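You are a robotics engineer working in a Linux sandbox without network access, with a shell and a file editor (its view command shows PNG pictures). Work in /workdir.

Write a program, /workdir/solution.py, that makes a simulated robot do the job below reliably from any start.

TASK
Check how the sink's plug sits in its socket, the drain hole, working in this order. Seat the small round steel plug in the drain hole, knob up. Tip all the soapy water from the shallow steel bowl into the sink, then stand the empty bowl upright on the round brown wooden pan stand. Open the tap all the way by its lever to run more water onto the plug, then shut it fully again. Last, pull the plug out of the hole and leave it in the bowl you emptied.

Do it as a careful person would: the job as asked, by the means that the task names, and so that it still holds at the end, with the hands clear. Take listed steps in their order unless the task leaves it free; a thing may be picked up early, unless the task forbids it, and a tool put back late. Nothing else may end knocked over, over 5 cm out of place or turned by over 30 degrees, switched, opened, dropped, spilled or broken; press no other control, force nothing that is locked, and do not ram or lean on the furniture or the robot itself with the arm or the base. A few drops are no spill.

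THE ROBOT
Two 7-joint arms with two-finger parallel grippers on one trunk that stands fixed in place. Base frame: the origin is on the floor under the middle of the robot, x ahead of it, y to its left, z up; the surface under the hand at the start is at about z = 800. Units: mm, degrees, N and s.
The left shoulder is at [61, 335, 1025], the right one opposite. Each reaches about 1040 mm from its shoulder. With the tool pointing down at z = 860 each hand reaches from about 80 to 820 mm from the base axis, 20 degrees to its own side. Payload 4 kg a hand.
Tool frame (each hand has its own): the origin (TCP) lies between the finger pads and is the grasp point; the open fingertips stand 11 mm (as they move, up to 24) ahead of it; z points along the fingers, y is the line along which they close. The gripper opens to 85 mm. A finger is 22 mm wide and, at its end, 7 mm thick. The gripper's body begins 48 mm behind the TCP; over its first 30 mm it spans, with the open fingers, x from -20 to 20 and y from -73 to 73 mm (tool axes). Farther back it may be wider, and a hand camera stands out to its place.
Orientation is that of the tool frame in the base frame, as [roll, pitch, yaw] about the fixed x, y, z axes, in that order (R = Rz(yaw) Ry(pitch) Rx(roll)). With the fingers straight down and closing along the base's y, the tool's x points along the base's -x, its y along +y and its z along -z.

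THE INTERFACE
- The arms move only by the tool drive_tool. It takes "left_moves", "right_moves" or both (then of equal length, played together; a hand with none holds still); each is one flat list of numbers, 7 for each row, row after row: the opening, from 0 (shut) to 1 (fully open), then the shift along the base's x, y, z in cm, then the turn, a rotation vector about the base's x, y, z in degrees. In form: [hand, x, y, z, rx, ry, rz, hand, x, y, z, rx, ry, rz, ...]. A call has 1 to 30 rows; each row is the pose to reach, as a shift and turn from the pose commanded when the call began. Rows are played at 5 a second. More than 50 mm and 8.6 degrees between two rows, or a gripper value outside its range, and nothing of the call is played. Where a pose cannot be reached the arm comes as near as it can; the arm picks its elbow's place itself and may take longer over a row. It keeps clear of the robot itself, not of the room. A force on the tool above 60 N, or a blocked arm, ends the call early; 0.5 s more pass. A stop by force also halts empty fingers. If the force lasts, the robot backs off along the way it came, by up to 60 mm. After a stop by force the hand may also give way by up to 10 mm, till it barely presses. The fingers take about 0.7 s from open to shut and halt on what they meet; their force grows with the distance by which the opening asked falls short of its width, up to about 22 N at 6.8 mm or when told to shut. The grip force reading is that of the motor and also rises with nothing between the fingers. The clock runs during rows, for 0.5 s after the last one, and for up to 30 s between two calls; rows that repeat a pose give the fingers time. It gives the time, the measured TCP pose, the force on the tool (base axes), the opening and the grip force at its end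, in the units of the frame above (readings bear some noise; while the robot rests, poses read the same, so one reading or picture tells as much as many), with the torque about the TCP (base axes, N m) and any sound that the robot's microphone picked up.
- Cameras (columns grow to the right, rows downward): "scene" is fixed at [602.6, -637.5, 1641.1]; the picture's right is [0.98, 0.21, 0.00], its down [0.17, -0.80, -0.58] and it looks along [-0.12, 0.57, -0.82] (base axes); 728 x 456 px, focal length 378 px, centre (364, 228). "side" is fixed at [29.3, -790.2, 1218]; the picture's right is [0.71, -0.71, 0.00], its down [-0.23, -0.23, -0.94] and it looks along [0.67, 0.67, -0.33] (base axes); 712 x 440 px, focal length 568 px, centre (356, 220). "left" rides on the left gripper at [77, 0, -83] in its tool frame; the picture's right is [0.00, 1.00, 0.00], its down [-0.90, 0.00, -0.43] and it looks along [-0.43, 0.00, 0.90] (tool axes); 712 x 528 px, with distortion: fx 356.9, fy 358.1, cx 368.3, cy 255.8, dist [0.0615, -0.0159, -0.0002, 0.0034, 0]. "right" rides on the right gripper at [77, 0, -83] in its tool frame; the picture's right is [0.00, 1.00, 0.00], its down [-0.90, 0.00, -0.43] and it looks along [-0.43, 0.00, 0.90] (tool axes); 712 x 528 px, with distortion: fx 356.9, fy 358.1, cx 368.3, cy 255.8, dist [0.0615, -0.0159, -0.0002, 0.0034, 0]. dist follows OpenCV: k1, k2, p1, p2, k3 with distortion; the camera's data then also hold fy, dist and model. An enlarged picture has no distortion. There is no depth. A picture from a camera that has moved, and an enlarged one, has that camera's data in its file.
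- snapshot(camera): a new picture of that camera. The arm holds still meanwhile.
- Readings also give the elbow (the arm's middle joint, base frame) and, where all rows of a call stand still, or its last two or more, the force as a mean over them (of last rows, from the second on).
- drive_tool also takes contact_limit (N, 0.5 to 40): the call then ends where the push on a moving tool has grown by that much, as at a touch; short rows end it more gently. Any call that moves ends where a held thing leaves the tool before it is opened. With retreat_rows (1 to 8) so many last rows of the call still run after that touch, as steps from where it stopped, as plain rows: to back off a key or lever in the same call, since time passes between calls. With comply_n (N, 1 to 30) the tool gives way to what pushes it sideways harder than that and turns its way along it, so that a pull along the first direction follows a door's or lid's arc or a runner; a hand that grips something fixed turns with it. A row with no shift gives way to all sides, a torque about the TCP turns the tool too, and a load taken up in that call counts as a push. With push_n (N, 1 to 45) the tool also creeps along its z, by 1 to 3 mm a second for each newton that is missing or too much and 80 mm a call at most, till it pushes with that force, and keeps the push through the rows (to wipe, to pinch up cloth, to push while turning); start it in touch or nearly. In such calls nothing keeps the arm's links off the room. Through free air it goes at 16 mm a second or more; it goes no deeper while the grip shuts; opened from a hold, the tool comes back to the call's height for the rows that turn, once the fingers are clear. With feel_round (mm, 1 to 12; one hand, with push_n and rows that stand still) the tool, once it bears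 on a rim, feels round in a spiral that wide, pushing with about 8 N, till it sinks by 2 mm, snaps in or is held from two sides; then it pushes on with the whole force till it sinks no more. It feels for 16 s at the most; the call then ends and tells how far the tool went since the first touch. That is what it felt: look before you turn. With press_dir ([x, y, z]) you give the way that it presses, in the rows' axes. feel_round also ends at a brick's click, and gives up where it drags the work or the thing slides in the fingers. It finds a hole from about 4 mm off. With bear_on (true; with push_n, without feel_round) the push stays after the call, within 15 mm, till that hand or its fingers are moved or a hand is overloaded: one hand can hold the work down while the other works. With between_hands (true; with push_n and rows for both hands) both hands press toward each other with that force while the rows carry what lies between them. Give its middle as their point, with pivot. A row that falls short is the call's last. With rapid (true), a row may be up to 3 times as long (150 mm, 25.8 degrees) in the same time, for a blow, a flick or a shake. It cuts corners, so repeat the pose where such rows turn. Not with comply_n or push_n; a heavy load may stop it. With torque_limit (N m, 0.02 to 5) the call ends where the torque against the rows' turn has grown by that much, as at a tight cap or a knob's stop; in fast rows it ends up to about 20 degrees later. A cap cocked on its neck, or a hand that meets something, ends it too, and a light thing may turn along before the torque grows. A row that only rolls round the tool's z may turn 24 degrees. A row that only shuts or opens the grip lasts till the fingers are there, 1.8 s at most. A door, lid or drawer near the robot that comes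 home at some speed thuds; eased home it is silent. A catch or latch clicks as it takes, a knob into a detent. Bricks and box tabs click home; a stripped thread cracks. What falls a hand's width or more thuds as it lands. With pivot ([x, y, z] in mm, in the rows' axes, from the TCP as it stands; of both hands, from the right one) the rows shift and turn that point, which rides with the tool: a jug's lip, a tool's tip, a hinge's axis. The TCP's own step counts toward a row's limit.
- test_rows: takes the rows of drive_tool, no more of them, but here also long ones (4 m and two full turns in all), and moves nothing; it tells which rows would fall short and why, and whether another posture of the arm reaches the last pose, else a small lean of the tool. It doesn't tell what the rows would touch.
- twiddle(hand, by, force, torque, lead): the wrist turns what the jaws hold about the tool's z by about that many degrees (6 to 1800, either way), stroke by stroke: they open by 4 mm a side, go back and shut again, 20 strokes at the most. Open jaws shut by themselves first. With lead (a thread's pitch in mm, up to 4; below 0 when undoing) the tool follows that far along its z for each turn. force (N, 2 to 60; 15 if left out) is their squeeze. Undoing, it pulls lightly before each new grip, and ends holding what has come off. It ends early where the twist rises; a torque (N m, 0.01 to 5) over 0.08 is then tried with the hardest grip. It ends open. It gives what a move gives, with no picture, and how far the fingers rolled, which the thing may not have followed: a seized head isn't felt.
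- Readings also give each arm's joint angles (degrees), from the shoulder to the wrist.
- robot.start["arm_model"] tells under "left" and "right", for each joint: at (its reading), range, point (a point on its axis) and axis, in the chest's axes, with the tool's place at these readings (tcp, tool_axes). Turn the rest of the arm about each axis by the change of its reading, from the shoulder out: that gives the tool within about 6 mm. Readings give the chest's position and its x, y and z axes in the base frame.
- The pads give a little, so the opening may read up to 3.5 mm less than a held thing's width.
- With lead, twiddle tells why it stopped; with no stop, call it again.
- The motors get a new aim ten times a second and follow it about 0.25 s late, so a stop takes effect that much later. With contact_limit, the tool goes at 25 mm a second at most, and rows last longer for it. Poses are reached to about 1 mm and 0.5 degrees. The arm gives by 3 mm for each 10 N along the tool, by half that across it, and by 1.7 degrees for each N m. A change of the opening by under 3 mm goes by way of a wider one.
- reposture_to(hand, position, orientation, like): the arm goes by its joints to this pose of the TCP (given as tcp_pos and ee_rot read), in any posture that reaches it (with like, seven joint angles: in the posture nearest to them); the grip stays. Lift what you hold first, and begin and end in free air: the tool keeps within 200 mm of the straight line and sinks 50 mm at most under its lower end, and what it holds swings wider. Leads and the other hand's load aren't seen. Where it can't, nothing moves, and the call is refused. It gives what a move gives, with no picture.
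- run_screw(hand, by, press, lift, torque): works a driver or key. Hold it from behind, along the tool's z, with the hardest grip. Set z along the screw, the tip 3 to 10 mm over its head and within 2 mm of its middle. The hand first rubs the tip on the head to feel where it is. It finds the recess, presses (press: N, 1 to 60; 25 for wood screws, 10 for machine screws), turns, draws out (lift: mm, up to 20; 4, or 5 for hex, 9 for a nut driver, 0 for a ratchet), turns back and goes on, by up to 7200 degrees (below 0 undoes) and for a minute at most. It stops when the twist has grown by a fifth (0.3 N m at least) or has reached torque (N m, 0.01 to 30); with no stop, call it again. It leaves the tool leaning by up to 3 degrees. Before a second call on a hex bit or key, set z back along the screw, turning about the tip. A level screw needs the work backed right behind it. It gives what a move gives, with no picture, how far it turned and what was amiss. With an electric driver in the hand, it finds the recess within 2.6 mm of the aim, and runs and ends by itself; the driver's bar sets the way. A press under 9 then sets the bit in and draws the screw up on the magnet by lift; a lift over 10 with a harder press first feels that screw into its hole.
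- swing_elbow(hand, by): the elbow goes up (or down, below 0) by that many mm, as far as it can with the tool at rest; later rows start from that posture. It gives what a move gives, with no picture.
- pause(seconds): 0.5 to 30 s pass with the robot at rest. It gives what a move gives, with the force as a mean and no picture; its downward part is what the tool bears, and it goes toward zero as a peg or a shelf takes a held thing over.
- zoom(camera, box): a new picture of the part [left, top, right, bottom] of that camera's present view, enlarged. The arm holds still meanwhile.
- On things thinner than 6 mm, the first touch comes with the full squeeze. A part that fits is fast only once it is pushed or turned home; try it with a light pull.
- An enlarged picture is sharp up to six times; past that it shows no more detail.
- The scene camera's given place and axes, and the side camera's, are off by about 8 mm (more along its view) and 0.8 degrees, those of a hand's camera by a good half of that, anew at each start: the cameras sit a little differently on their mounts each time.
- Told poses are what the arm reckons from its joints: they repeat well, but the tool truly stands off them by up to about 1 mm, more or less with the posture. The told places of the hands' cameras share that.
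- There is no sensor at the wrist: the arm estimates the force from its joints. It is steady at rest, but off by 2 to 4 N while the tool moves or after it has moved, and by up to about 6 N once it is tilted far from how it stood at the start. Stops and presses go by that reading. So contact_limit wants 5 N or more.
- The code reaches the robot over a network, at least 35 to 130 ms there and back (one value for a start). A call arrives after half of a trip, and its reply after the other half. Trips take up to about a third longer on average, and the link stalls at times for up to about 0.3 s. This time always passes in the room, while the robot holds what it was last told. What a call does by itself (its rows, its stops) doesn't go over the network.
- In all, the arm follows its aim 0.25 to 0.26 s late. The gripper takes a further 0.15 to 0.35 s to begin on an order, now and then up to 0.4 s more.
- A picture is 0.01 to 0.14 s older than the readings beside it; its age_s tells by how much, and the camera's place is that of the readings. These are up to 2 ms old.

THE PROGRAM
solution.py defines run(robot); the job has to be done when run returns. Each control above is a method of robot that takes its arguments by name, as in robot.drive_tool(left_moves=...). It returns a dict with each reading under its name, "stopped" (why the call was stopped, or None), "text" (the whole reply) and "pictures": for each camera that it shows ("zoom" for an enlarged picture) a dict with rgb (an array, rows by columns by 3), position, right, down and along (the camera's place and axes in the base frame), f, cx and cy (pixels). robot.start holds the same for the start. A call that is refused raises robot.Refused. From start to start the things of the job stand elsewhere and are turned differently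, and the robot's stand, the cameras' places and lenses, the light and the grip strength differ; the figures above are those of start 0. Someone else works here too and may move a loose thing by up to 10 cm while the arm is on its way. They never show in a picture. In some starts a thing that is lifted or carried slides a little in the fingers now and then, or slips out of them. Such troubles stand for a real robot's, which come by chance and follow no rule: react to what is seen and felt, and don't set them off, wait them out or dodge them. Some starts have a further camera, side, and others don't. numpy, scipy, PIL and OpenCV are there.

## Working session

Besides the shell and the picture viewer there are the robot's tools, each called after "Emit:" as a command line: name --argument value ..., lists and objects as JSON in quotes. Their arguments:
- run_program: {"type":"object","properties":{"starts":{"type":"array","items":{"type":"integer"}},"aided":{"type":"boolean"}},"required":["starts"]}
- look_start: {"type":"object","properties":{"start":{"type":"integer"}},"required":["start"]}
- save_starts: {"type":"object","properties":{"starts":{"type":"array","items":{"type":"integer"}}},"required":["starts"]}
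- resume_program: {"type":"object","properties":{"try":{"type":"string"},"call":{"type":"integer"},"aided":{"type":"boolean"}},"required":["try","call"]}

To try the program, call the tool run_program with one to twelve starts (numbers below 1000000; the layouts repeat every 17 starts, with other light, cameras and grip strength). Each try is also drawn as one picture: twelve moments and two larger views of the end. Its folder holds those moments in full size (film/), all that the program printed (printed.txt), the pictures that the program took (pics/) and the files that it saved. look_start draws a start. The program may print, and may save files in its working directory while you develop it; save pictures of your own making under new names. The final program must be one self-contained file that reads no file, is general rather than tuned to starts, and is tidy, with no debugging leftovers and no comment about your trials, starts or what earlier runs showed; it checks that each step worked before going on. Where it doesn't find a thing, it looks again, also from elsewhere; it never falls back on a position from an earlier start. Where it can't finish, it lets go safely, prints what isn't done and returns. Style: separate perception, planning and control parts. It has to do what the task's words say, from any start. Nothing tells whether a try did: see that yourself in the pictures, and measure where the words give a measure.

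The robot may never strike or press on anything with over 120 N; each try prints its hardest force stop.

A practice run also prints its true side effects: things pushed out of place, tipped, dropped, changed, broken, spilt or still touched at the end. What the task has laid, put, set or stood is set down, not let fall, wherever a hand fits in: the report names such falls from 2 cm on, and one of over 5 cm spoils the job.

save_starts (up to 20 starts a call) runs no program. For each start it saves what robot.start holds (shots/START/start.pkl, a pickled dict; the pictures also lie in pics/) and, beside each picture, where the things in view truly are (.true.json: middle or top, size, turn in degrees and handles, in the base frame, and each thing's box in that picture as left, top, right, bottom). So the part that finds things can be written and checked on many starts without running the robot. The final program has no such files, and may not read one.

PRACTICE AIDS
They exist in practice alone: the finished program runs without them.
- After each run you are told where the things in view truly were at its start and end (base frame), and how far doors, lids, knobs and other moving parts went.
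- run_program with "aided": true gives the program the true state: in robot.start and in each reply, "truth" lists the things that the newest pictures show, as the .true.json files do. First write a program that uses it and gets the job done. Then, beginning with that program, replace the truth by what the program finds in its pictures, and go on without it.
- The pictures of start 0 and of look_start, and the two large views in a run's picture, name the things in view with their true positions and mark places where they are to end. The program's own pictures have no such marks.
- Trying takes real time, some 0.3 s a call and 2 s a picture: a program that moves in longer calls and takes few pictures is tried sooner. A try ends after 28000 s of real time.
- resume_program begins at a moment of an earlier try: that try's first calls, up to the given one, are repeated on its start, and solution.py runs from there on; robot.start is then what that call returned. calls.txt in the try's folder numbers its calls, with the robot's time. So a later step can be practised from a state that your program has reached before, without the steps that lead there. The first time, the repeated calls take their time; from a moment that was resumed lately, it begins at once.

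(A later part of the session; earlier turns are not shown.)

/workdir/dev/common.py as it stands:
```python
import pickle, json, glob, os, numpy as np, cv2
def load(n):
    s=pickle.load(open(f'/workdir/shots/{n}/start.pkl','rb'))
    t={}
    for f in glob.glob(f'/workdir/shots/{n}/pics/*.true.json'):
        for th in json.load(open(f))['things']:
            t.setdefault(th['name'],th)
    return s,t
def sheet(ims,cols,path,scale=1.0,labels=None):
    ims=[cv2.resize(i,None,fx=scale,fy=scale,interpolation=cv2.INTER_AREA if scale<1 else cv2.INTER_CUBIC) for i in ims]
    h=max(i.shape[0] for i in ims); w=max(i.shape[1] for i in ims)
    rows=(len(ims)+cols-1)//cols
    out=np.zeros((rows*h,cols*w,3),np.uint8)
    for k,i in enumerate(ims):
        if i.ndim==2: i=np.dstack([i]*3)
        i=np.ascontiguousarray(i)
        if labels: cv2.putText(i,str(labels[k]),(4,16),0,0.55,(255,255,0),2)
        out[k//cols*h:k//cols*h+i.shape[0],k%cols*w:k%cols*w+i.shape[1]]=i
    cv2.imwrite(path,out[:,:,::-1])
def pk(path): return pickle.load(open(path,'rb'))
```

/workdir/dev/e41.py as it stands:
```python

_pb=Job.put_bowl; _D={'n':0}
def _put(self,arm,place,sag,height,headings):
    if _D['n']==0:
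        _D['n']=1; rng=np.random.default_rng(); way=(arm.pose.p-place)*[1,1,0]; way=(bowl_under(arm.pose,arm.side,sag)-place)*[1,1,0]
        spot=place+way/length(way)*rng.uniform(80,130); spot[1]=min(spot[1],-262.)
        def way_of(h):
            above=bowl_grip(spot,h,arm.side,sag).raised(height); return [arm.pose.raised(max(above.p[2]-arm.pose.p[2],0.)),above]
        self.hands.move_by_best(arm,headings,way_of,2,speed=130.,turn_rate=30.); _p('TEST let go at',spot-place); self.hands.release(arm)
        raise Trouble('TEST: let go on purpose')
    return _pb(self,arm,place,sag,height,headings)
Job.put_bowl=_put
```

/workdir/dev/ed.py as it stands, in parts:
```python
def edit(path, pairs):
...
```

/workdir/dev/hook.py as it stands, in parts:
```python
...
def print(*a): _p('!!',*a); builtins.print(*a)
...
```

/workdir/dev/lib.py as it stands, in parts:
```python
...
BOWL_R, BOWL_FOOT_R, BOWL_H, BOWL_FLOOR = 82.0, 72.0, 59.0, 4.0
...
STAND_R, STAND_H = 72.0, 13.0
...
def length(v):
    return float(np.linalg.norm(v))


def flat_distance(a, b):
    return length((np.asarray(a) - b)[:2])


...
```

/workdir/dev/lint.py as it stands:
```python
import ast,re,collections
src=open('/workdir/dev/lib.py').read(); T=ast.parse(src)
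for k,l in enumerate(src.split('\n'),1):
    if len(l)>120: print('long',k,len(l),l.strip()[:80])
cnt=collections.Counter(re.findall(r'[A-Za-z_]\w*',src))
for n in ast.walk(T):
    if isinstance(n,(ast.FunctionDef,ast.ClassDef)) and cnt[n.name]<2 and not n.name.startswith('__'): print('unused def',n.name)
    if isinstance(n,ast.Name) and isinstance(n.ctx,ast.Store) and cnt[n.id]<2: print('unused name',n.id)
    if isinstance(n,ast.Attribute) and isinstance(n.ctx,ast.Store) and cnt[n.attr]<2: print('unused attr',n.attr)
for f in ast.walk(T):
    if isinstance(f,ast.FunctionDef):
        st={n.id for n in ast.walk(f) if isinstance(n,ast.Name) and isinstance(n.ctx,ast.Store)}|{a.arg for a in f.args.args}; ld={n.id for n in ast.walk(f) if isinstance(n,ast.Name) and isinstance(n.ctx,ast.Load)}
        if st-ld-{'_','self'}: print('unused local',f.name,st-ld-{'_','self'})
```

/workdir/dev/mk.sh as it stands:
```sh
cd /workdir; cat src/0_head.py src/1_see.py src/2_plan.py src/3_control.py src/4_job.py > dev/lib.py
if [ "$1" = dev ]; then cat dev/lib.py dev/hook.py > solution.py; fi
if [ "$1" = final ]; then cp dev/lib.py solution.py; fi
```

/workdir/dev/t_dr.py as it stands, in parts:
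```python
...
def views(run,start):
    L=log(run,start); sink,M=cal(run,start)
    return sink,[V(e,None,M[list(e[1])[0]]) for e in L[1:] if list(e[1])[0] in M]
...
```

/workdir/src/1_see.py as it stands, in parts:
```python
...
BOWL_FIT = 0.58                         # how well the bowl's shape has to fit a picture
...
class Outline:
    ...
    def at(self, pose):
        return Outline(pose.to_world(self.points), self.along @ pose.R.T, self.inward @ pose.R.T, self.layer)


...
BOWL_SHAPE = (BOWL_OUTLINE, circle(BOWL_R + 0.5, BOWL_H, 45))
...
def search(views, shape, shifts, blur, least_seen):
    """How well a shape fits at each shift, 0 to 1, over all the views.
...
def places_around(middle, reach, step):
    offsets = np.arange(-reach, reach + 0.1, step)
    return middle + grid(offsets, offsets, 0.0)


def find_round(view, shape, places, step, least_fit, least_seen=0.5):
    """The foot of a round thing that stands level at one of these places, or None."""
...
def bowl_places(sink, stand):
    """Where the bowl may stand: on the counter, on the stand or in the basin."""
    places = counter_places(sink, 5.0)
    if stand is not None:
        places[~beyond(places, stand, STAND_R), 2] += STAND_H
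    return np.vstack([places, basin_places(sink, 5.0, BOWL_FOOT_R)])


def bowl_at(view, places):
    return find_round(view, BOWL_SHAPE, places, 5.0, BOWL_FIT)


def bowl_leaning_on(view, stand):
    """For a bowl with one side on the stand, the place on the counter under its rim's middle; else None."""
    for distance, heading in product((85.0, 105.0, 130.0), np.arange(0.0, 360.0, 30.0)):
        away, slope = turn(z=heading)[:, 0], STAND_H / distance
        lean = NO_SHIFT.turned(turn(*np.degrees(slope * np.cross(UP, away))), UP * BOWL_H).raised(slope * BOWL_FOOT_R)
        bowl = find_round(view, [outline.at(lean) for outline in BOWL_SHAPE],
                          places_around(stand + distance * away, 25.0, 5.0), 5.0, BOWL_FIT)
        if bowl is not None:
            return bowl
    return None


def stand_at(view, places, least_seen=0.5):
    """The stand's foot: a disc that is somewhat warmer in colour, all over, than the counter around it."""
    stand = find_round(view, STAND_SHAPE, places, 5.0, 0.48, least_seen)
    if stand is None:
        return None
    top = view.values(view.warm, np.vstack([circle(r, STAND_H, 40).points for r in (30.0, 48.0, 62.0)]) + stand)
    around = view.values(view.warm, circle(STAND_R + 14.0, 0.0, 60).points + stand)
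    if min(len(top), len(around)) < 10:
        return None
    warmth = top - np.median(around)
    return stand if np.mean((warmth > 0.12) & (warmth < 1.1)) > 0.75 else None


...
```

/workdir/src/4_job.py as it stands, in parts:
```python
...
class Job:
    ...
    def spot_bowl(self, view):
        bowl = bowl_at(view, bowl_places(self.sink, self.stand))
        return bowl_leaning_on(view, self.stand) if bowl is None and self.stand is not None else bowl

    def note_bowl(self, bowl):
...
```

Emit:
run_program --starts '[0,3,9,15]' --aided true

```text
start 0: the program ran to its end; ended at 318 s after 163 calls; force stops 0; side effects: none; picture: runs/041_start0/film.png
truly, at the start (base frame, mm): plug middle [605.0, 317.0, 813.0], turned -127.0 degrees; kitchen sink plug hole top [623.0, 0.0, 630.0], turned -90.0 degrees; steel bowl of soapy water middle [480.0, -390.0, 829.0], turned 43.0 degrees; sink bowl middle [594.0, 0.0, 642.0], turned -90.0 degrees; wooden pan stand middle [739.0, -367.0, 807.0], turned 80.0 degrees; tap lever middle [828.0, -60.0, 872.0], turned to 0.0 degrees (shut 0.0, open 40.0); tap spout middle [750.0, 0.0, 1072.0], turned to 0.0 degrees (shut 0.0, open 60.0); kitchen scale middle [470.0, -630.0, 809.0], turned -90.0 degrees
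truly, at the end (base frame, mm): plug middle [736.0, -361.0, 830.0], turned 170.0 degrees; kitchen sink plug hole top [623.0, 0.0, 630.0], turned -90.0 degrees; steel bowl of soapy water middle [736.0, -363.0, 842.0], turned 10.0 degrees; sink bowl middle [594.0, 0.0, 642.0], turned -90.0 degrees; wooden pan stand middle [739.0, -367.0, 807.0], turned 80.0 degrees; tap lever middle [828.0, -60.0, 872.0], turned to 0.0 degrees (shut 0.0, open 40.0); tap spout middle [750.0, 0.0, 1072.0], turned to -0.0 degrees (shut 0.0, open 60.0); washing-up liquid middle [875.0, 390.0, 912.0], turned -90.0 degrees
truly, parts that move: tap lever turns from 0 (shut) to 40 (open) degrees: 0 at the start, 0 to 40 on the way, 0 at the end; tap spout turns from 0 (shut) to 60 (open) degrees: 0 at the start, 0 to 0 on the way, -0 at the end; kitchen scale tare button slides from 0 (shut) to 2 (open) mm: -0 at the start, -0 to -0 on the way, -0 at the end; dial turns from 0 (shut) to 355 (open) degrees: 0 at the start, 0 to 0 on the way, 0 at the end
Trouble in the step 'tip the bowl out and stand it on the pan stand': TEST: let go on purpose
The job is done.

start 3: the program ran to its end; ended at 310 s after 153 calls; force stops 0; side effects: none; picture: runs/041_start3/film.png
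truly, at the start (base frame, mm): plug middle [461.0, 455.0, 813.0], turned 117.0 degrees; kitchen sink plug hole top [723.0, 0.0, 630.0], turned -90.0 degrees; steel bowl of soapy water middle [486.0, -415.0, 829.0], turned 95.0 degrees; sink bowl middle [694.0, 0.0, 642.0], turned -90.0 degrees; wooden pan stand middle [704.0, -412.0, 807.0], turned -126.0 degrees; tap lever middle [928.0, -60.0, 872.0], turned to 0.0 degrees (shut 0.0, open 40.0); tap spout middle [850.0, 0.0, 1072.0], turned to 0.0 degrees (shut 0.0, open 60.0)
truly, at the end (base frame, mm): plug middle [704.0, -409.0, 830.0], turned 38.0 degrees; kitchen sink plug hole top [723.0, 0.0, 630.0], turned -90.0 degrees; steel bowl of soapy water middle [704.0, -409.0, 842.0], turned 61.0 degrees; sink bowl middle [694.0, 0.0, 642.0], turned -90.0 degrees; wooden pan stand middle [704.0, -412.0, 806.0], turned -126.0 degrees; tap lever middle [928.0, -60.0, 872.0], turned to -0.0 degrees (shut 0.0, open 40.0); washing-up liquid middle [825.0, 390.0, 912.0], turned -90.0 degrees; tap spout middle [850.0, 0.0, 1072.0], turned to 0.0 degrees (shut 0.0, open 60.0)
truly, parts that move: tap lever turns from 0 (shut) to 40 (open) degrees: 0 at the start, 0 to 40 on the way, -0 at the end; tap spout turns from 0 (shut) to 60 (open) degrees: 0 at the start, 0 to 0 on the way, 0 at the end; kitchen scale tare button slides from 0 (shut) to 2 (open) mm: -0 at the start, -0 to -0 on the way, -0 at the end; dial turns from 0 (shut) to 355 (open) degrees: 0 at the start, 0 to 0 on the way, 0 at the end
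Trouble in the step 'tip the bowl out and stand it on the pan stand': TEST: let go on purpose
The job is done.

start 9: the program ran to its end; ended at 314 s after 158 calls; force stops 0; side effects: none; picture: runs/041_start9/film.png
truly, at the start (base frame, mm): plug middle [457.0, 386.0, 813.0], turned -2.0 degrees; kitchen sink plug hole top [623.0, 0.0, 630.0], turned -90.0 degrees; steel bowl of soapy water middle [391.0, -397.0, 829.0], turned -100.0 degrees; sink bowl middle [594.0, 0.0, 642.0], turned -90.0 degrees; wooden pan stand middle [679.0, -416.0, 807.0], turned -25.0 degrees; tap lever middle [828.0, -60.0, 872.0], turned to 0.0 degrees (shut 0.0, open 40.0); tap spout middle [750.0, 0.0, 1072.0], turned to 0.0 degrees (shut 0.0, open 60.0); kitchen scale middle [470.0, -630.0, 809.0], turned -90.0 degrees; washing-up liquid middle [711.0, 390.0, 912.0], turned -90.0 degrees; kitchen scale tare button middle [384.0, -685.0, 819.0], slid to -0.0 (shut 0.0, open 2.0)
truly, at the end (base frame, mm): plug middle [674.0, -416.0, 830.0], turned -70.0 degrees; kitchen sink plug hole top [623.0, 0.0, 630.0], turned -90.0 degrees; steel bowl of soapy water middle [677.0, -415.0, 842.0], turned -140.0 degrees; sink bowl middle [594.0, 0.0, 642.0], turned -90.0 degrees; wooden pan stand middle [679.0, -416.0, 806.0], turned -25.0 degrees; tap lever middle [828.0, -60.0, 872.0], turned to -0.0 degrees (shut 0.0, open 40.0); washing-up liquid middle [711.0, 390.0, 912.0], turned -90.0 degrees; tap spout middle [750.0, 0.0, 1072.0], turned to -0.0 degrees (shut 0.0, open 60.0)
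truly, parts that move: tap lever turns from 0 (shut) to 40 (open) degrees: 0 at the start, 0 to 40 on the way, -0 at the end; tap spout turns from 0 (shut) to 60 (open) degrees: 0 at the start, 0 to 0 on the way, -0 at the end; kitchen scale tare button slides from 0 (shut) to 2 (open) mm: -0 at the start, -0 to -0 on the way, -0 at the end; dial turns from 0 (shut) to 355 (open) degrees: 0 at the start, 0 to 0 on the way, 0 at the end
Trouble in the step 'tip the bowl out and stand it on the pan stand': TEST: let go on purpose
The job is done.

start 15: the program ran to its end; ended at 341 s after 178 calls; force stops 0; side effects: none; picture: runs/041_start15/film.png
truly, at the start (base frame, mm): plug middle [525.0, 388.0, 813.0], turned 56.0 degrees; kitchen sink plug hole top [673.0, 0.0, 630.0], turned -90.0 degrees; steel bowl of soapy water middle [438.0, -353.0, 829.0], turned 44.0 degrees; sink bowl middle [644.0, 0.0, 642.0], turned -90.0 degrees; wooden pan stand middle [682.0, -381.0, 807.0], turned -146.0 degrees; tap lever middle [878.0, -60.0, 872.0], turned to 0.0 degrees (shut 0.0, open 40.0); tap spout middle [800.0, 0.0, 1072.0], turned to 0.0 degrees (shut 0.0, open 60.0); kitchen scale middle [520.0, -630.0, 809.0], turned -90.0 degrees
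truly, at the end (base frame, mm): plug middle [678.0, -379.0, 830.0], turned -37.0 degrees; kitchen sink plug hole top [673.0, 0.0, 630.0], turned -90.0 degrees; steel bowl of soapy water middle [680.0, -379.0, 842.0], turned -33.0 degrees; sink bowl middle [644.0, 0.0, 642.0], turned -90.0 degrees; wooden pan stand middle [682.0, -381.0, 806.0], turned -146.0 degrees; tap lever middle [878.0, -60.0, 872.0], turned to 0.1 degrees (shut 0.0, open 40.0); tap spout middle [800.0, 0.0, 1072.0], turned to 0.0 degrees (shut 0.0, open 60.0); washing-up liquid middle [830.0, 434.0, 912.0], turned -90.0 degrees
truly, parts that move: tap lever turns from 0 (shut) to 40 (open) degrees: 0 at the start, 0 to 40 on the way, 0.1 at the end; tap spout turns from 0 (shut) to 60 (open) degrees: 0 at the start, 0 to 0 on the way, 0 at the end; kitchen scale tare button slides from 0 (shut) to 2 (open) mm: -0 at the start, -0 to -0 on the way, -0 at the end; dial turns from 0 (shut) to 355 (open) degrees: 0 at the start, 0 to 0 on the way, 0 at the end
Trouble in the step 'tip the bowl out and stand it on the pan stand': TEST: let go on purpose
Trouble in the step 'tip the bowl out and stand it on the pan stand': the fingers missed the bowl
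Trouble in the step 'tip the bowl out and stand it on the pan stand': the fingers missed the bowl
The job is done.
```

```bash
cd /workdir; for s in 0 3 9 15; do echo == $s; awk '/TEST let go/{f=1} f' runs/041_start$s/out.txt | grep -v -E "DEV|stand_at|stand_beside" | cut -c1-170 | awk '/run_tap/{exit} {print}' | head -24; done
```

```text
== 0
[192] TEST let go at [-89.4  65.5   0. ]
[194] !! Trouble in the step 'tip the bowl out and stand it on the pan stand': TEST: let go on purpose
[194] choose  0 cpu 0.0
[201] bowl_at [ 647.4 -302.5  801.9] err [ 1.4 -1.5  2.9] TILT 6
[201] choose_with_posture take_bowl ((-10.0), ([ 20. ,  26.1,   0. ,  82.9,  27.2,  50.8, -41.6])) cpu 0.1
[207] bowl_at [ 647.  -306.5  801.9] err [ 1.  -5.5  2.9] TILT 6
[207] choose take_bowl -10.0 cpu 0.0
[217] choose put_bowl 20.0 cpu 0.0
[224] stop put_bowl  [711.2, -294.1, 847.4] [1.6, 1.1, 1.4] 5.7
[229] bowl_at [ 734.3 -360.1  814.9] err [-0.7  2.9  1.9]
[234] bowl_at [ 733.  -360.   814.9] err [-2.   3.   1.9]
[234] drain_state covered 
== 3
[183] TEST let go at [ -0.5 116.6   0. ]
[185] !! Trouble in the step 'tip the bowl out and stand it on the pan stand': TEST: let go on purpose
[185] choose  0 cpu 0.0
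[192] bowl_at None 
[192] choose_with_posture take_bowl ((5.0), ([ 15.9,  28.8,   0. ,  78.9,  17.5,  45. , -18.1])) cpu 0.0
[197] bowl_at [ 709.  -304.6  800.5] err [  1.  -10.6   3.5] TILT 6
[197] choose take_bowl -10.0 cpu 0.0
[207] choose put_bowl 5.0 cpu 0.0
[214] stop put_bowl  [697.2, -334.9, 850.0] [-2.7, 2.3, 0.1] 5.1
[218] bowl_at [ 704.1 -407.1  813.5] err [1.1 1.9 0.5]
[223] bowl_at [ 703.7 -406.9  813.5] err [0.7 2.1 0.5]
[223] bottle_on_counter [837.4 375.6 800.5] err [ 12.4 -14.4   0.5]
[223] drain_state covered 
== 9
[186] TEST let go at [-58.6 103.1   0. ]
[188] !! Trouble in the step 'tip the bowl out and stand it on the pan stand': TEST: let go on purpose
[188] choose  0 cpu 0.0
[195] bowl_at [ 620.2 -319.   800.7] err [ 3.2 -4.   2.7] TILT 5
[195] choose_with_posture take_bowl ((-10.0), ([ 19.3,  22.3,   0. ,  89.5,  28. ,  48.1, -42.3])) cpu 0.6
[202] bowl_at [ 616.7 -327.   800.7] err [ -0.3 -12.    2.7] TILT 5
[202] choose take_bowl -25.0 cpu 0.1
[212] choose put_bowl 5.0 cpu 0.0
[219] stop put_bowl  [670.5, -341.4, 846.5] [-4.1, 1.2, -1.0] 6.0
[223] bowl_at [ 675.2 -414.4  813.7] err [-0.8  0.6  0.7]
[228] bowl_at [ 675.  -414.7  813.7] err [-1.   0.3  0.7]
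[228] bottle_on_counter [721.8 375.  800.7] err [ 10.8 -15.    0.7]
[228] drain_state covered 
== 15
[176] TEST let go at [-21.1  93.6   0. ]
[178] !! Trouble in the step 'tip the bowl out and stand it on the pan stand': TEST: let go on purpose
[178] choose  0 cpu 0.0
[185] bowl_at [ 662.2 -285.8  801.1] err [ 3.2 -0.8  6.1] TILT 7
[185] choose_with_posture take_bowl ((-10.0), ([ 21.3,  28.8,   0. ,  78.8,  27.1,  52.6, -42. ])) cpu 0.1
[191] bowl_at [ 656.8 -297.9  801.1] err [ -2.2 -12.9   6.1] TILT 7
[191] choose take_bowl -10.0 cpu 0.0
[201] !! Trouble in the step 'tip the bowl out and stand it on the pan stand': the fingers missed the bowl
[201] choose  0 cpu 0.0
[208] bowl_at [ 663.4 -259.2  801.1] err [0.4 0.8 9.1] TILT 8
[208] choose_with_posture take_bowl ((5.0), ([ 21.1,  24.5,   0. ,  85.8,  21.4,  44.2, -26. ])) cpu 0.0
[213] bowl_at [ 662.7 -270.8  801.1] err [ -0.3 -10.8   9.1] TILT 8
[213] choose take_bowl -10.0 cpu 0.0
[222] !! Trouble in the step 'tip the bowl out and stand it on the pan stand': the fingers missed the bowl
[222] choose  0 cpu 0.0
[230] bowl_at [ 661.3 -238.4  801.1] err [ 0.3 -0.4  2.1]
[230] choose_with_posture take_bowl ((5.0), ([ 23.5,  25.3,   0. ,  84.6,  22.5,  45.5, -28.7])) cpu 0.0
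[236] bowl_at [ 661.3 -240.9  801.1] err [ 0.3 -2.9  2.1]
[236] choose take_bowl 5.0 cpu 0.0
[245] choose put_bowl 5.0 cpu 0.0
[252] stop put_bowl  [672.4, -304.2, 849.9] [0.9, 0.0, 0.9] 6.1
[257] bowl_at [ 677.9 -377.   814.1] err [-1.1  1.   1.1]
[262] bowl_at [ 677.7 -377.1  814.1] err [-1.3  0.9  1.1]
[262] bottle_on_counter [839.8 426.7 801.1] err [ 9.8 -7.3  1.1]
```

```bash
cd /workdir/dev; python - <<'E'
from ed import edit
edit('1_see.py',[('''def stand_at(view, places, least_seen=0.5):''','''def bowl_anywhere(view, sink, stand):
    """The bowl's foot, or None. One that leans on the stand can pass for a level one a little aside."""
    bowl = bowl_at(view, bowl_places(sink, stand))
    may_lean = stand is not None and (bowl is None or -14.0 < flat_distance(bowl, stand) - STAND_R < BOWL_FOOT_R)
    leaning = bowl_leaning_on(view, stand) if may_lean else None
    return bowl if leaning is None else leaning


def stand_at(view, places, least_seen=0.5):''')])
edit('4_job.py',[('''        bowl = bowl_at(view, bowl_places(self.sink, self.stand))
        return bowl_leaning_on(view, self.stand) if bowl is None and self.stand is not None else bowl
''','''        return bowl_anywhere(view, self.sink, self.stand)
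''')])
E
cd ..; sh dev/mk.sh; python dev/lint.py; cd dev; cat > t_lean6.py <<'E'
from t_dr import *
for s in (0,3,9,15):
    sink,vs=views(41,s)
    for v in vs:
        b=v.T.get('steel bowl of soapy water'); st=v.T.get('wooden pan stand')
        if v.cam=='right' and b and st and 40<flat_distance(np.array(b['centre']),st['centre'])<160:
            stand=np.r_[st['centre'][:2],sink.p[2]+170]; c=np.array(b['centre']); away=(c-stand)*[1,1,0]; rim=c+away/length(away)*29.5*np.sin(np.radians(b['tilt']))
            p=bowl_anywhere(v,sink,stand); print(s,v.tag,round(v.camera.p[2]),b['tilt'],round(length(away)),None if p is None else (p-rim)[:2])
E
OMP_NUM_THREADS=1 python t_lean6.py
```

```text
0 rest_view 1236 6 114 [-1.5  1.8]
0 rest_view 1236 6 114 [-1.5  1.7]
0 take_bowl 1043 6 114 [-1.3  6.9]
3 rest_view 1249 6 118 [0.3 0.2]
3 rest_view 1249 6 118 [0.2 0.2]
3 take_bowl 1056 6 118 [0.4 2.5]
9 rest_view 1237 5 119 [-1.4  0.4]
9 rest_view 1237 5 119 [-1.3  0.4]
9 take_bowl 1044 5 119 [-0.4  1.2]
15 rest_view 1238 7 99 [-0.4  0.3]
15 rest_view 1238 7 99 [-0.4  0.2]
15 take_bowl 1044 7 99 [-2.   2.7]
15 rest_view 1238 8 122 [-1.1 -0.5]
15 rest_view 1238 8 122 [-1.2 -0.6]
15 take_bowl 1045 8 122 [-1.2  1.7]
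15 rest_view 1238 2 145 [ 0.5 -1.4]
15 rest_view 1238 2 145 [ 0.5 -1.4]
15 take_bowl 1044 2 145 [ 0.4 -3.9]
```

```bash
cd /workdir/dev; python - <<'E'
from ed import edit
edit('1_see.py',[('''    for distance, heading in product((85.0''','''    best, best_fit = None, 0.0
    for distance, heading in product((85.0'''),
('''        bowl = find_round(view, [outline.at(lean) for outline in BOWL_SHAPE],
                          places_around(stand + distance * away, 25.0, 5.0), 5.0, BOWL_FIT)
        if bowl is not None:
            return bowl
    return None
''','''        shape = [outline.at(lean) for outline in BOWL_SHAPE]
        bowl = find_round(view, shape, places_around(stand + distance * away, 25.0, 5.0), 5.0, BOWL_FIT)
        fit = 0.0 if bowl is None else search([view], shape, bowl[None], 2.0, 0.5)[0]
        if fit > best_fit:
            best, best_fit = bowl, fit
    return best
''')])
E
cd ..; sh dev/mk.sh; python dev/lint.py; cd dev; OMP_NUM_THREADS=1 python t_lean6.py | grep take_bowl; cd ..; sh dev/mk.sh dev; cat dev/e41.py >> solution.py
```

```text
0 take_bowl 1043 6 114 [0.6 3.8]
3 take_bowl 1056 6 118 [0.9 1.8]
9 take_bowl 1044 5 119 [-0.1  0. ]
15 take_bowl 1044 7 99 [-0.3  1.7]
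15 take_bowl 1045 8 122 [-0.6  0.8]
15 take_bowl 1044 2 145 [ 0.4 -3.9]
```

Emit:
run_program --starts '[15,8,12]' --aided true

```text
start 15: the program ran to its end; ended at 305 s after 152 calls; force stops 0; side effects: none; picture: runs/042_start15/film.png
truly, at the start (base frame, mm): plug middle [525.0, 388.0, 813.0], turned 56.0 degrees; kitchen sink plug hole top [673.0, 0.0, 630.0], turned -90.0 degrees; steel bowl of soapy water middle [438.0, -353.0, 829.0], turned 44.0 degrees; sink bowl middle [644.0, 0.0, 642.0], turned -90.0 degrees; wooden pan stand middle [682.0, -381.0, 807.0], turned -146.0 degrees; tap lever middle [878.0, -60.0, 872.0], turned to 0.0 degrees (shut 0.0, open 40.0); tap spout middle [800.0, 0.0, 1072.0], turned to 0.0 degrees (shut 0.0, open 60.0); kitchen scale middle [520.0, -630.0, 809.0], turned -90.0 degrees
truly, at the end (base frame, mm): plug middle [681.0, -381.0, 830.0], turned -37.0 degrees; kitchen sink plug hole top [673.0, 0.0, 630.0], turned -90.0 degrees; steel bowl of soapy water middle [682.0, -380.0, 842.0], turned -13.0 degrees; sink bowl middle [644.0, 0.0, 642.0], turned -90.0 degrees; wooden pan stand middle [682.0, -381.0, 806.0], turned -146.0 degrees; tap lever middle [878.0, -60.0, 872.0], turned to -0.0 degrees (shut 0.0, open 40.0); tap spout middle [800.0, 0.0, 1072.0], turned to -0.0 degrees (shut 0.0, open 60.0); washing-up liquid middle [830.0, 434.0, 912.0], turned -90.0 degrees
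truly, parts that move: tap lever turns from 0 (shut) to 40 (open) degrees: 0 at the start, 0 to 40 on the way, -0 at the end; tap spout turns from 0 (shut) to 60 (open) degrees: 0 at the start, 0 to 0 on the way, -0 at the end; kitchen scale tare button slides from 0 (shut) to 2 (open) mm: -0 at the start, -0 to -0 on the way, -0 at the end; dial turns from 0 (shut) to 355 (open) degrees: 0 at the start, 0 to 0 on the way, 0 at the end
Trouble in the step 'tip the bowl out and stand it on the pan stand': TEST: let go on purpose
The job is done.

start 8: the program ran to its end; ended at 356 s after 172 calls; force stops 0; side effects: none; picture: runs/042_start8/film.png
truly, at the start (base frame, mm): plug middle [364.0, 405.0, 813.0], turned 159.0 degrees; kitchen sink plug hole top [673.0, 0.0, 630.0], turned -90.0 degrees; steel bowl of soapy water middle [440.0, -408.0, 829.0], turned -113.0 degrees; sink bowl middle [644.0, 0.0, 642.0], turned -90.0 degrees; wooden pan stand middle [669.0, -348.0, 807.0], turned -41.0 degrees; tap lever middle [878.0, -60.0, 872.0], turned to 0.0 degrees (shut 0.0, open 40.0); tap spout middle [800.0, 0.0, 1072.0], turned to 0.0 degrees (shut 0.0, open 60.0)
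truly, at the end (base frame, mm): plug middle [670.0, -348.0, 830.0], turned 48.0 degrees; kitchen sink plug hole top [673.0, 0.0, 630.0], turned -90.0 degrees; steel bowl of soapy water middle [669.0, -348.0, 842.0], turned -168.0 degrees; sink bowl middle [644.0, 0.0, 642.0], turned -90.0 degrees; wooden pan stand middle [669.0, -348.0, 806.0], turned -41.0 degrees; tap lever middle [878.0, -60.0, 872.0], turned to -0.0 degrees (shut 0.0, open 40.0); washing-up liquid middle [752.0, 390.0, 912.0], turned -90.0 degrees; tap spout middle [800.0, 0.0, 1072.0], turned to 0.0 degrees (shut 0.0, open 60.0)
truly, parts that move: tap lever turns from 0 (shut) to 40 (open) degrees: 0 at the start, 0 to 40 on the way, -0 at the end; tap spout turns from 0 (shut) to 60 (open) degrees: 0 at the start, 0 to 0 on the way, 0 at the end; kitchen scale tare button slides from 0 (shut) to 2 (open) mm: -0 at the start, -0 to -0 on the way, -0 at the end; dial turns from 0 (shut) to 355 (open) degrees: 0 at the start, 0 to 0 on the way, 0 at the end
Trouble in the step 'tip the bowl out and stand it on the pan stand': TEST: let go on purpose
The job is done.

start 12: the program ran to its end; ended at 354 s after 175 calls; force stops 0; side effects: none; picture: runs/042_start12/film.png
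truly, at the start (base frame, mm): plug middle [508.0, 304.0, 813.0], turned -12.0 degrees; kitchen sink plug hole top [623.0, 0.0, 630.0], turned -90.0 degrees; steel bowl of soapy water middle [441.0, -362.0, 829.0], turned 9.0 degrees; sink bowl middle [594.0, 0.0, 642.0], turned -90.0 degrees; wooden pan stand middle [682.0, -425.0, 807.0], turned 7.0 degrees; tap lever middle [828.0, -60.0, 872.0], turned to 0.0 degrees (shut 0.0, open 40.0); tap spout middle [750.0, 0.0, 1072.0], turned to 0.0 degrees (shut 0.0, open 60.0); kitchen scale middle [470.0, -630.0, 809.0], turned -90.0 degrees; sponge middle [675.0, -610.0, 816.0]; kitchen scale tare button middle [384.0, -685.0, 819.0], slid to -0.0 (shut 0.0, open 2.0)
truly, at the end (base frame, mm): plug middle [682.0, -422.0, 830.0], turned -55.0 degrees; kitchen sink plug hole top [623.0, 0.0, 630.0], turned -90.0 degrees; steel bowl of soapy water middle [681.0, -423.0, 842.0], turned -49.0 degrees; sink bowl middle [594.0, 0.0, 642.0], turned -90.0 degrees; wooden pan stand middle [682.0, -426.0, 806.0], turned 8.0 degrees; tap lever middle [828.0, -60.0, 872.0], turned to -0.0 degrees (shut 0.0, open 40.0); tap spout middle [750.0, 0.0, 1072.0], turned to -0.0 degrees (shut 0.0, open 60.0); washing-up liquid middle [830.0, 390.0, 912.0], turned -90.0 degrees
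truly, parts that move: tap lever turns from 0 (shut) to 40 (open) degrees: 0 at the start, 0 to 40 on the way, -0 at the end; tap spout turns from 0 (shut) to 60 (open) degrees: 0 at the start, 0 to 0 on the way, -0 at the end; kitchen scale tare button slides from 0 (shut) to 2 (open) mm: -0 at the start, -0 to -0 on the way, -0 at the end; dial turns from 0 (shut) to 355 (open) degrees: 0 at the start, 0 to 0 on the way, 0 at the end; right sink cupboard door turns from 0 (shut) to 94 (open) degrees: 0 at the start, 0 to 0 on the way, 0 at the end
Trouble in the step 'tip the bowl out and stand it on the pan stand': TEST: let go on purpose
Trouble in the step 'pull the plug and leave it in the bowl': the fingers missed the plug
The job is done.
```

```bash
cd /workdir; for d in 040_start93 042_start12; do echo == $d; grep -n -B7 -A12 "missed the plug" runs/$d/out.txt | grep -v DEV | cut -c1-175; done
```

```text
== 040_start93
54-[255] stand_beside_bowl None 
55-[255] choose_with_posture drain_views ((33.404730915513525), ([ 45.2,  36.2,  30. , 109.9, -90.5,  21.5,  90.7])) cpu 0.5
56-[264] drain_state covered 
57-[264] plug_on_drain [672.6  -1.3 630. ] err [-1.4 -1.3 -0. ]
58-[264] choose_with_posture take_plug (((33.4897872548273), 1.0), ([ 45.3,  36.2,  30. , 109.9, -90.6,  21.5,  90.7])) cpu 3.1
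59-[271] drain_state covered 
60-[271] plug_on_drain [673.6  -0.3 630. ] err [-0.4 -0.3 -0. ]
61:[278] !! Trouble in the step 'pull the plug and leave it in the bowl': the fingers missed the plug
62-[278] choose  0 cpu 0.0
63-[280] choose  0 cpu 0.0
64-[282] choose  2 cpu 0.0
65-[294] bowl_at [ 667.8 -347.2  813. ] err [-0.2 -1.2 -0. ]
66-[294] stand_at None 
67-[294] stand_beside_bowl None 
68-[294] choose_with_posture drain_views ((33.404730915513525), ([ 45.2,  36.2,  30. , 109.9, -90.5,  21.5,  90.7])) cpu 0.6
69-[304] drain_state open 
70-[304] plug_on_drain None 
71-[304] plug_in_basin [676.1  66.6 630. ] err [-3.9 -2.4 -0. ]
72-[304] choose_with_posture take_plug (((38.00377557142618), 1.0), ([ 49.2,  39.6,  30. , 102.5, -81.3,  22.6,  79.5])) cpu 3.2
73-[311] drain_state hidden 
== 042_start12
64-[266] stand_beside_bowl None 
65-[266] choose_with_posture drain_views ((35.75737004300534), ([  47.8,   32.2,   30. ,  117.8, -100.3,   21. ,  103. ])) cpu 0.5
66-[276] drain_state covered 
67-[276] plug_on_drain [620.4  -0.9 631.9] err [-2.6  0.1  1.9]
68-[276] choose_with_posture take_plug (((35.896419602702885), 1.0), ([  48. ,   31.9,   30. ,  118.4, -101.2,   21. ,  104. ])) cpu 3.0
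69-[282] drain_state covered 
70-[282] plug_on_drain [622.6  -0.2 631.9] err [-0.4  0.8  1.9]
71:[290] !! Trouble in the step 'pull the plug and leave it in the bowl': the fingers missed the plug
72-[290] choose  0 cpu 0.0
73-[292] choose  0 cpu 0.0
74-[294] choose  1 cpu 0.0
76-[305] bowl_at [ 679.4 -420.9  814.9] err [-1.6  2.1  1.9]
77-[305] stand_at None 
78-[305] stand_beside_bowl None 
79-[305] choose_with_posture drain_views ((35.75737004300534), ([  47.8,   32.2,   30. ,  117.8, -100.3,   21. ,  103. ])) cpu 0.6
80-[315] drain_state open 
81-[315] plug_on_drain None 
82-[315] plug_in_basin [652.7 -93.2 631.9] err [-0.3 -0.2  1.9]
83-[315] choose_with_posture take_plug (((27.247431125845406), 1.0), ([  39.5,   30.9,   30. ,  120.5, -104.1,   20.9,  107.5])) cpu 3.1
```

```bash
cd /workdir; cp -r src dev/src_042; sh dev/mk.sh final; python dev/lint.py; grep -n -i -E "open\(|pickle|truth|hook|debug|TEST|start [0-9]" solution.py; python -c "import solution"; md5sum solution.py; (cd dev; OMP_NUM_THREADS=1 timeout 500 python fake.py 'range(17)' 'dict(verbose=True)' | tail -1)
```

```text
962:    """The robot, with its latest readings."""
fad4a39dcc7b5e5b50c3023422d4032a  solution.py
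17 of 17
```

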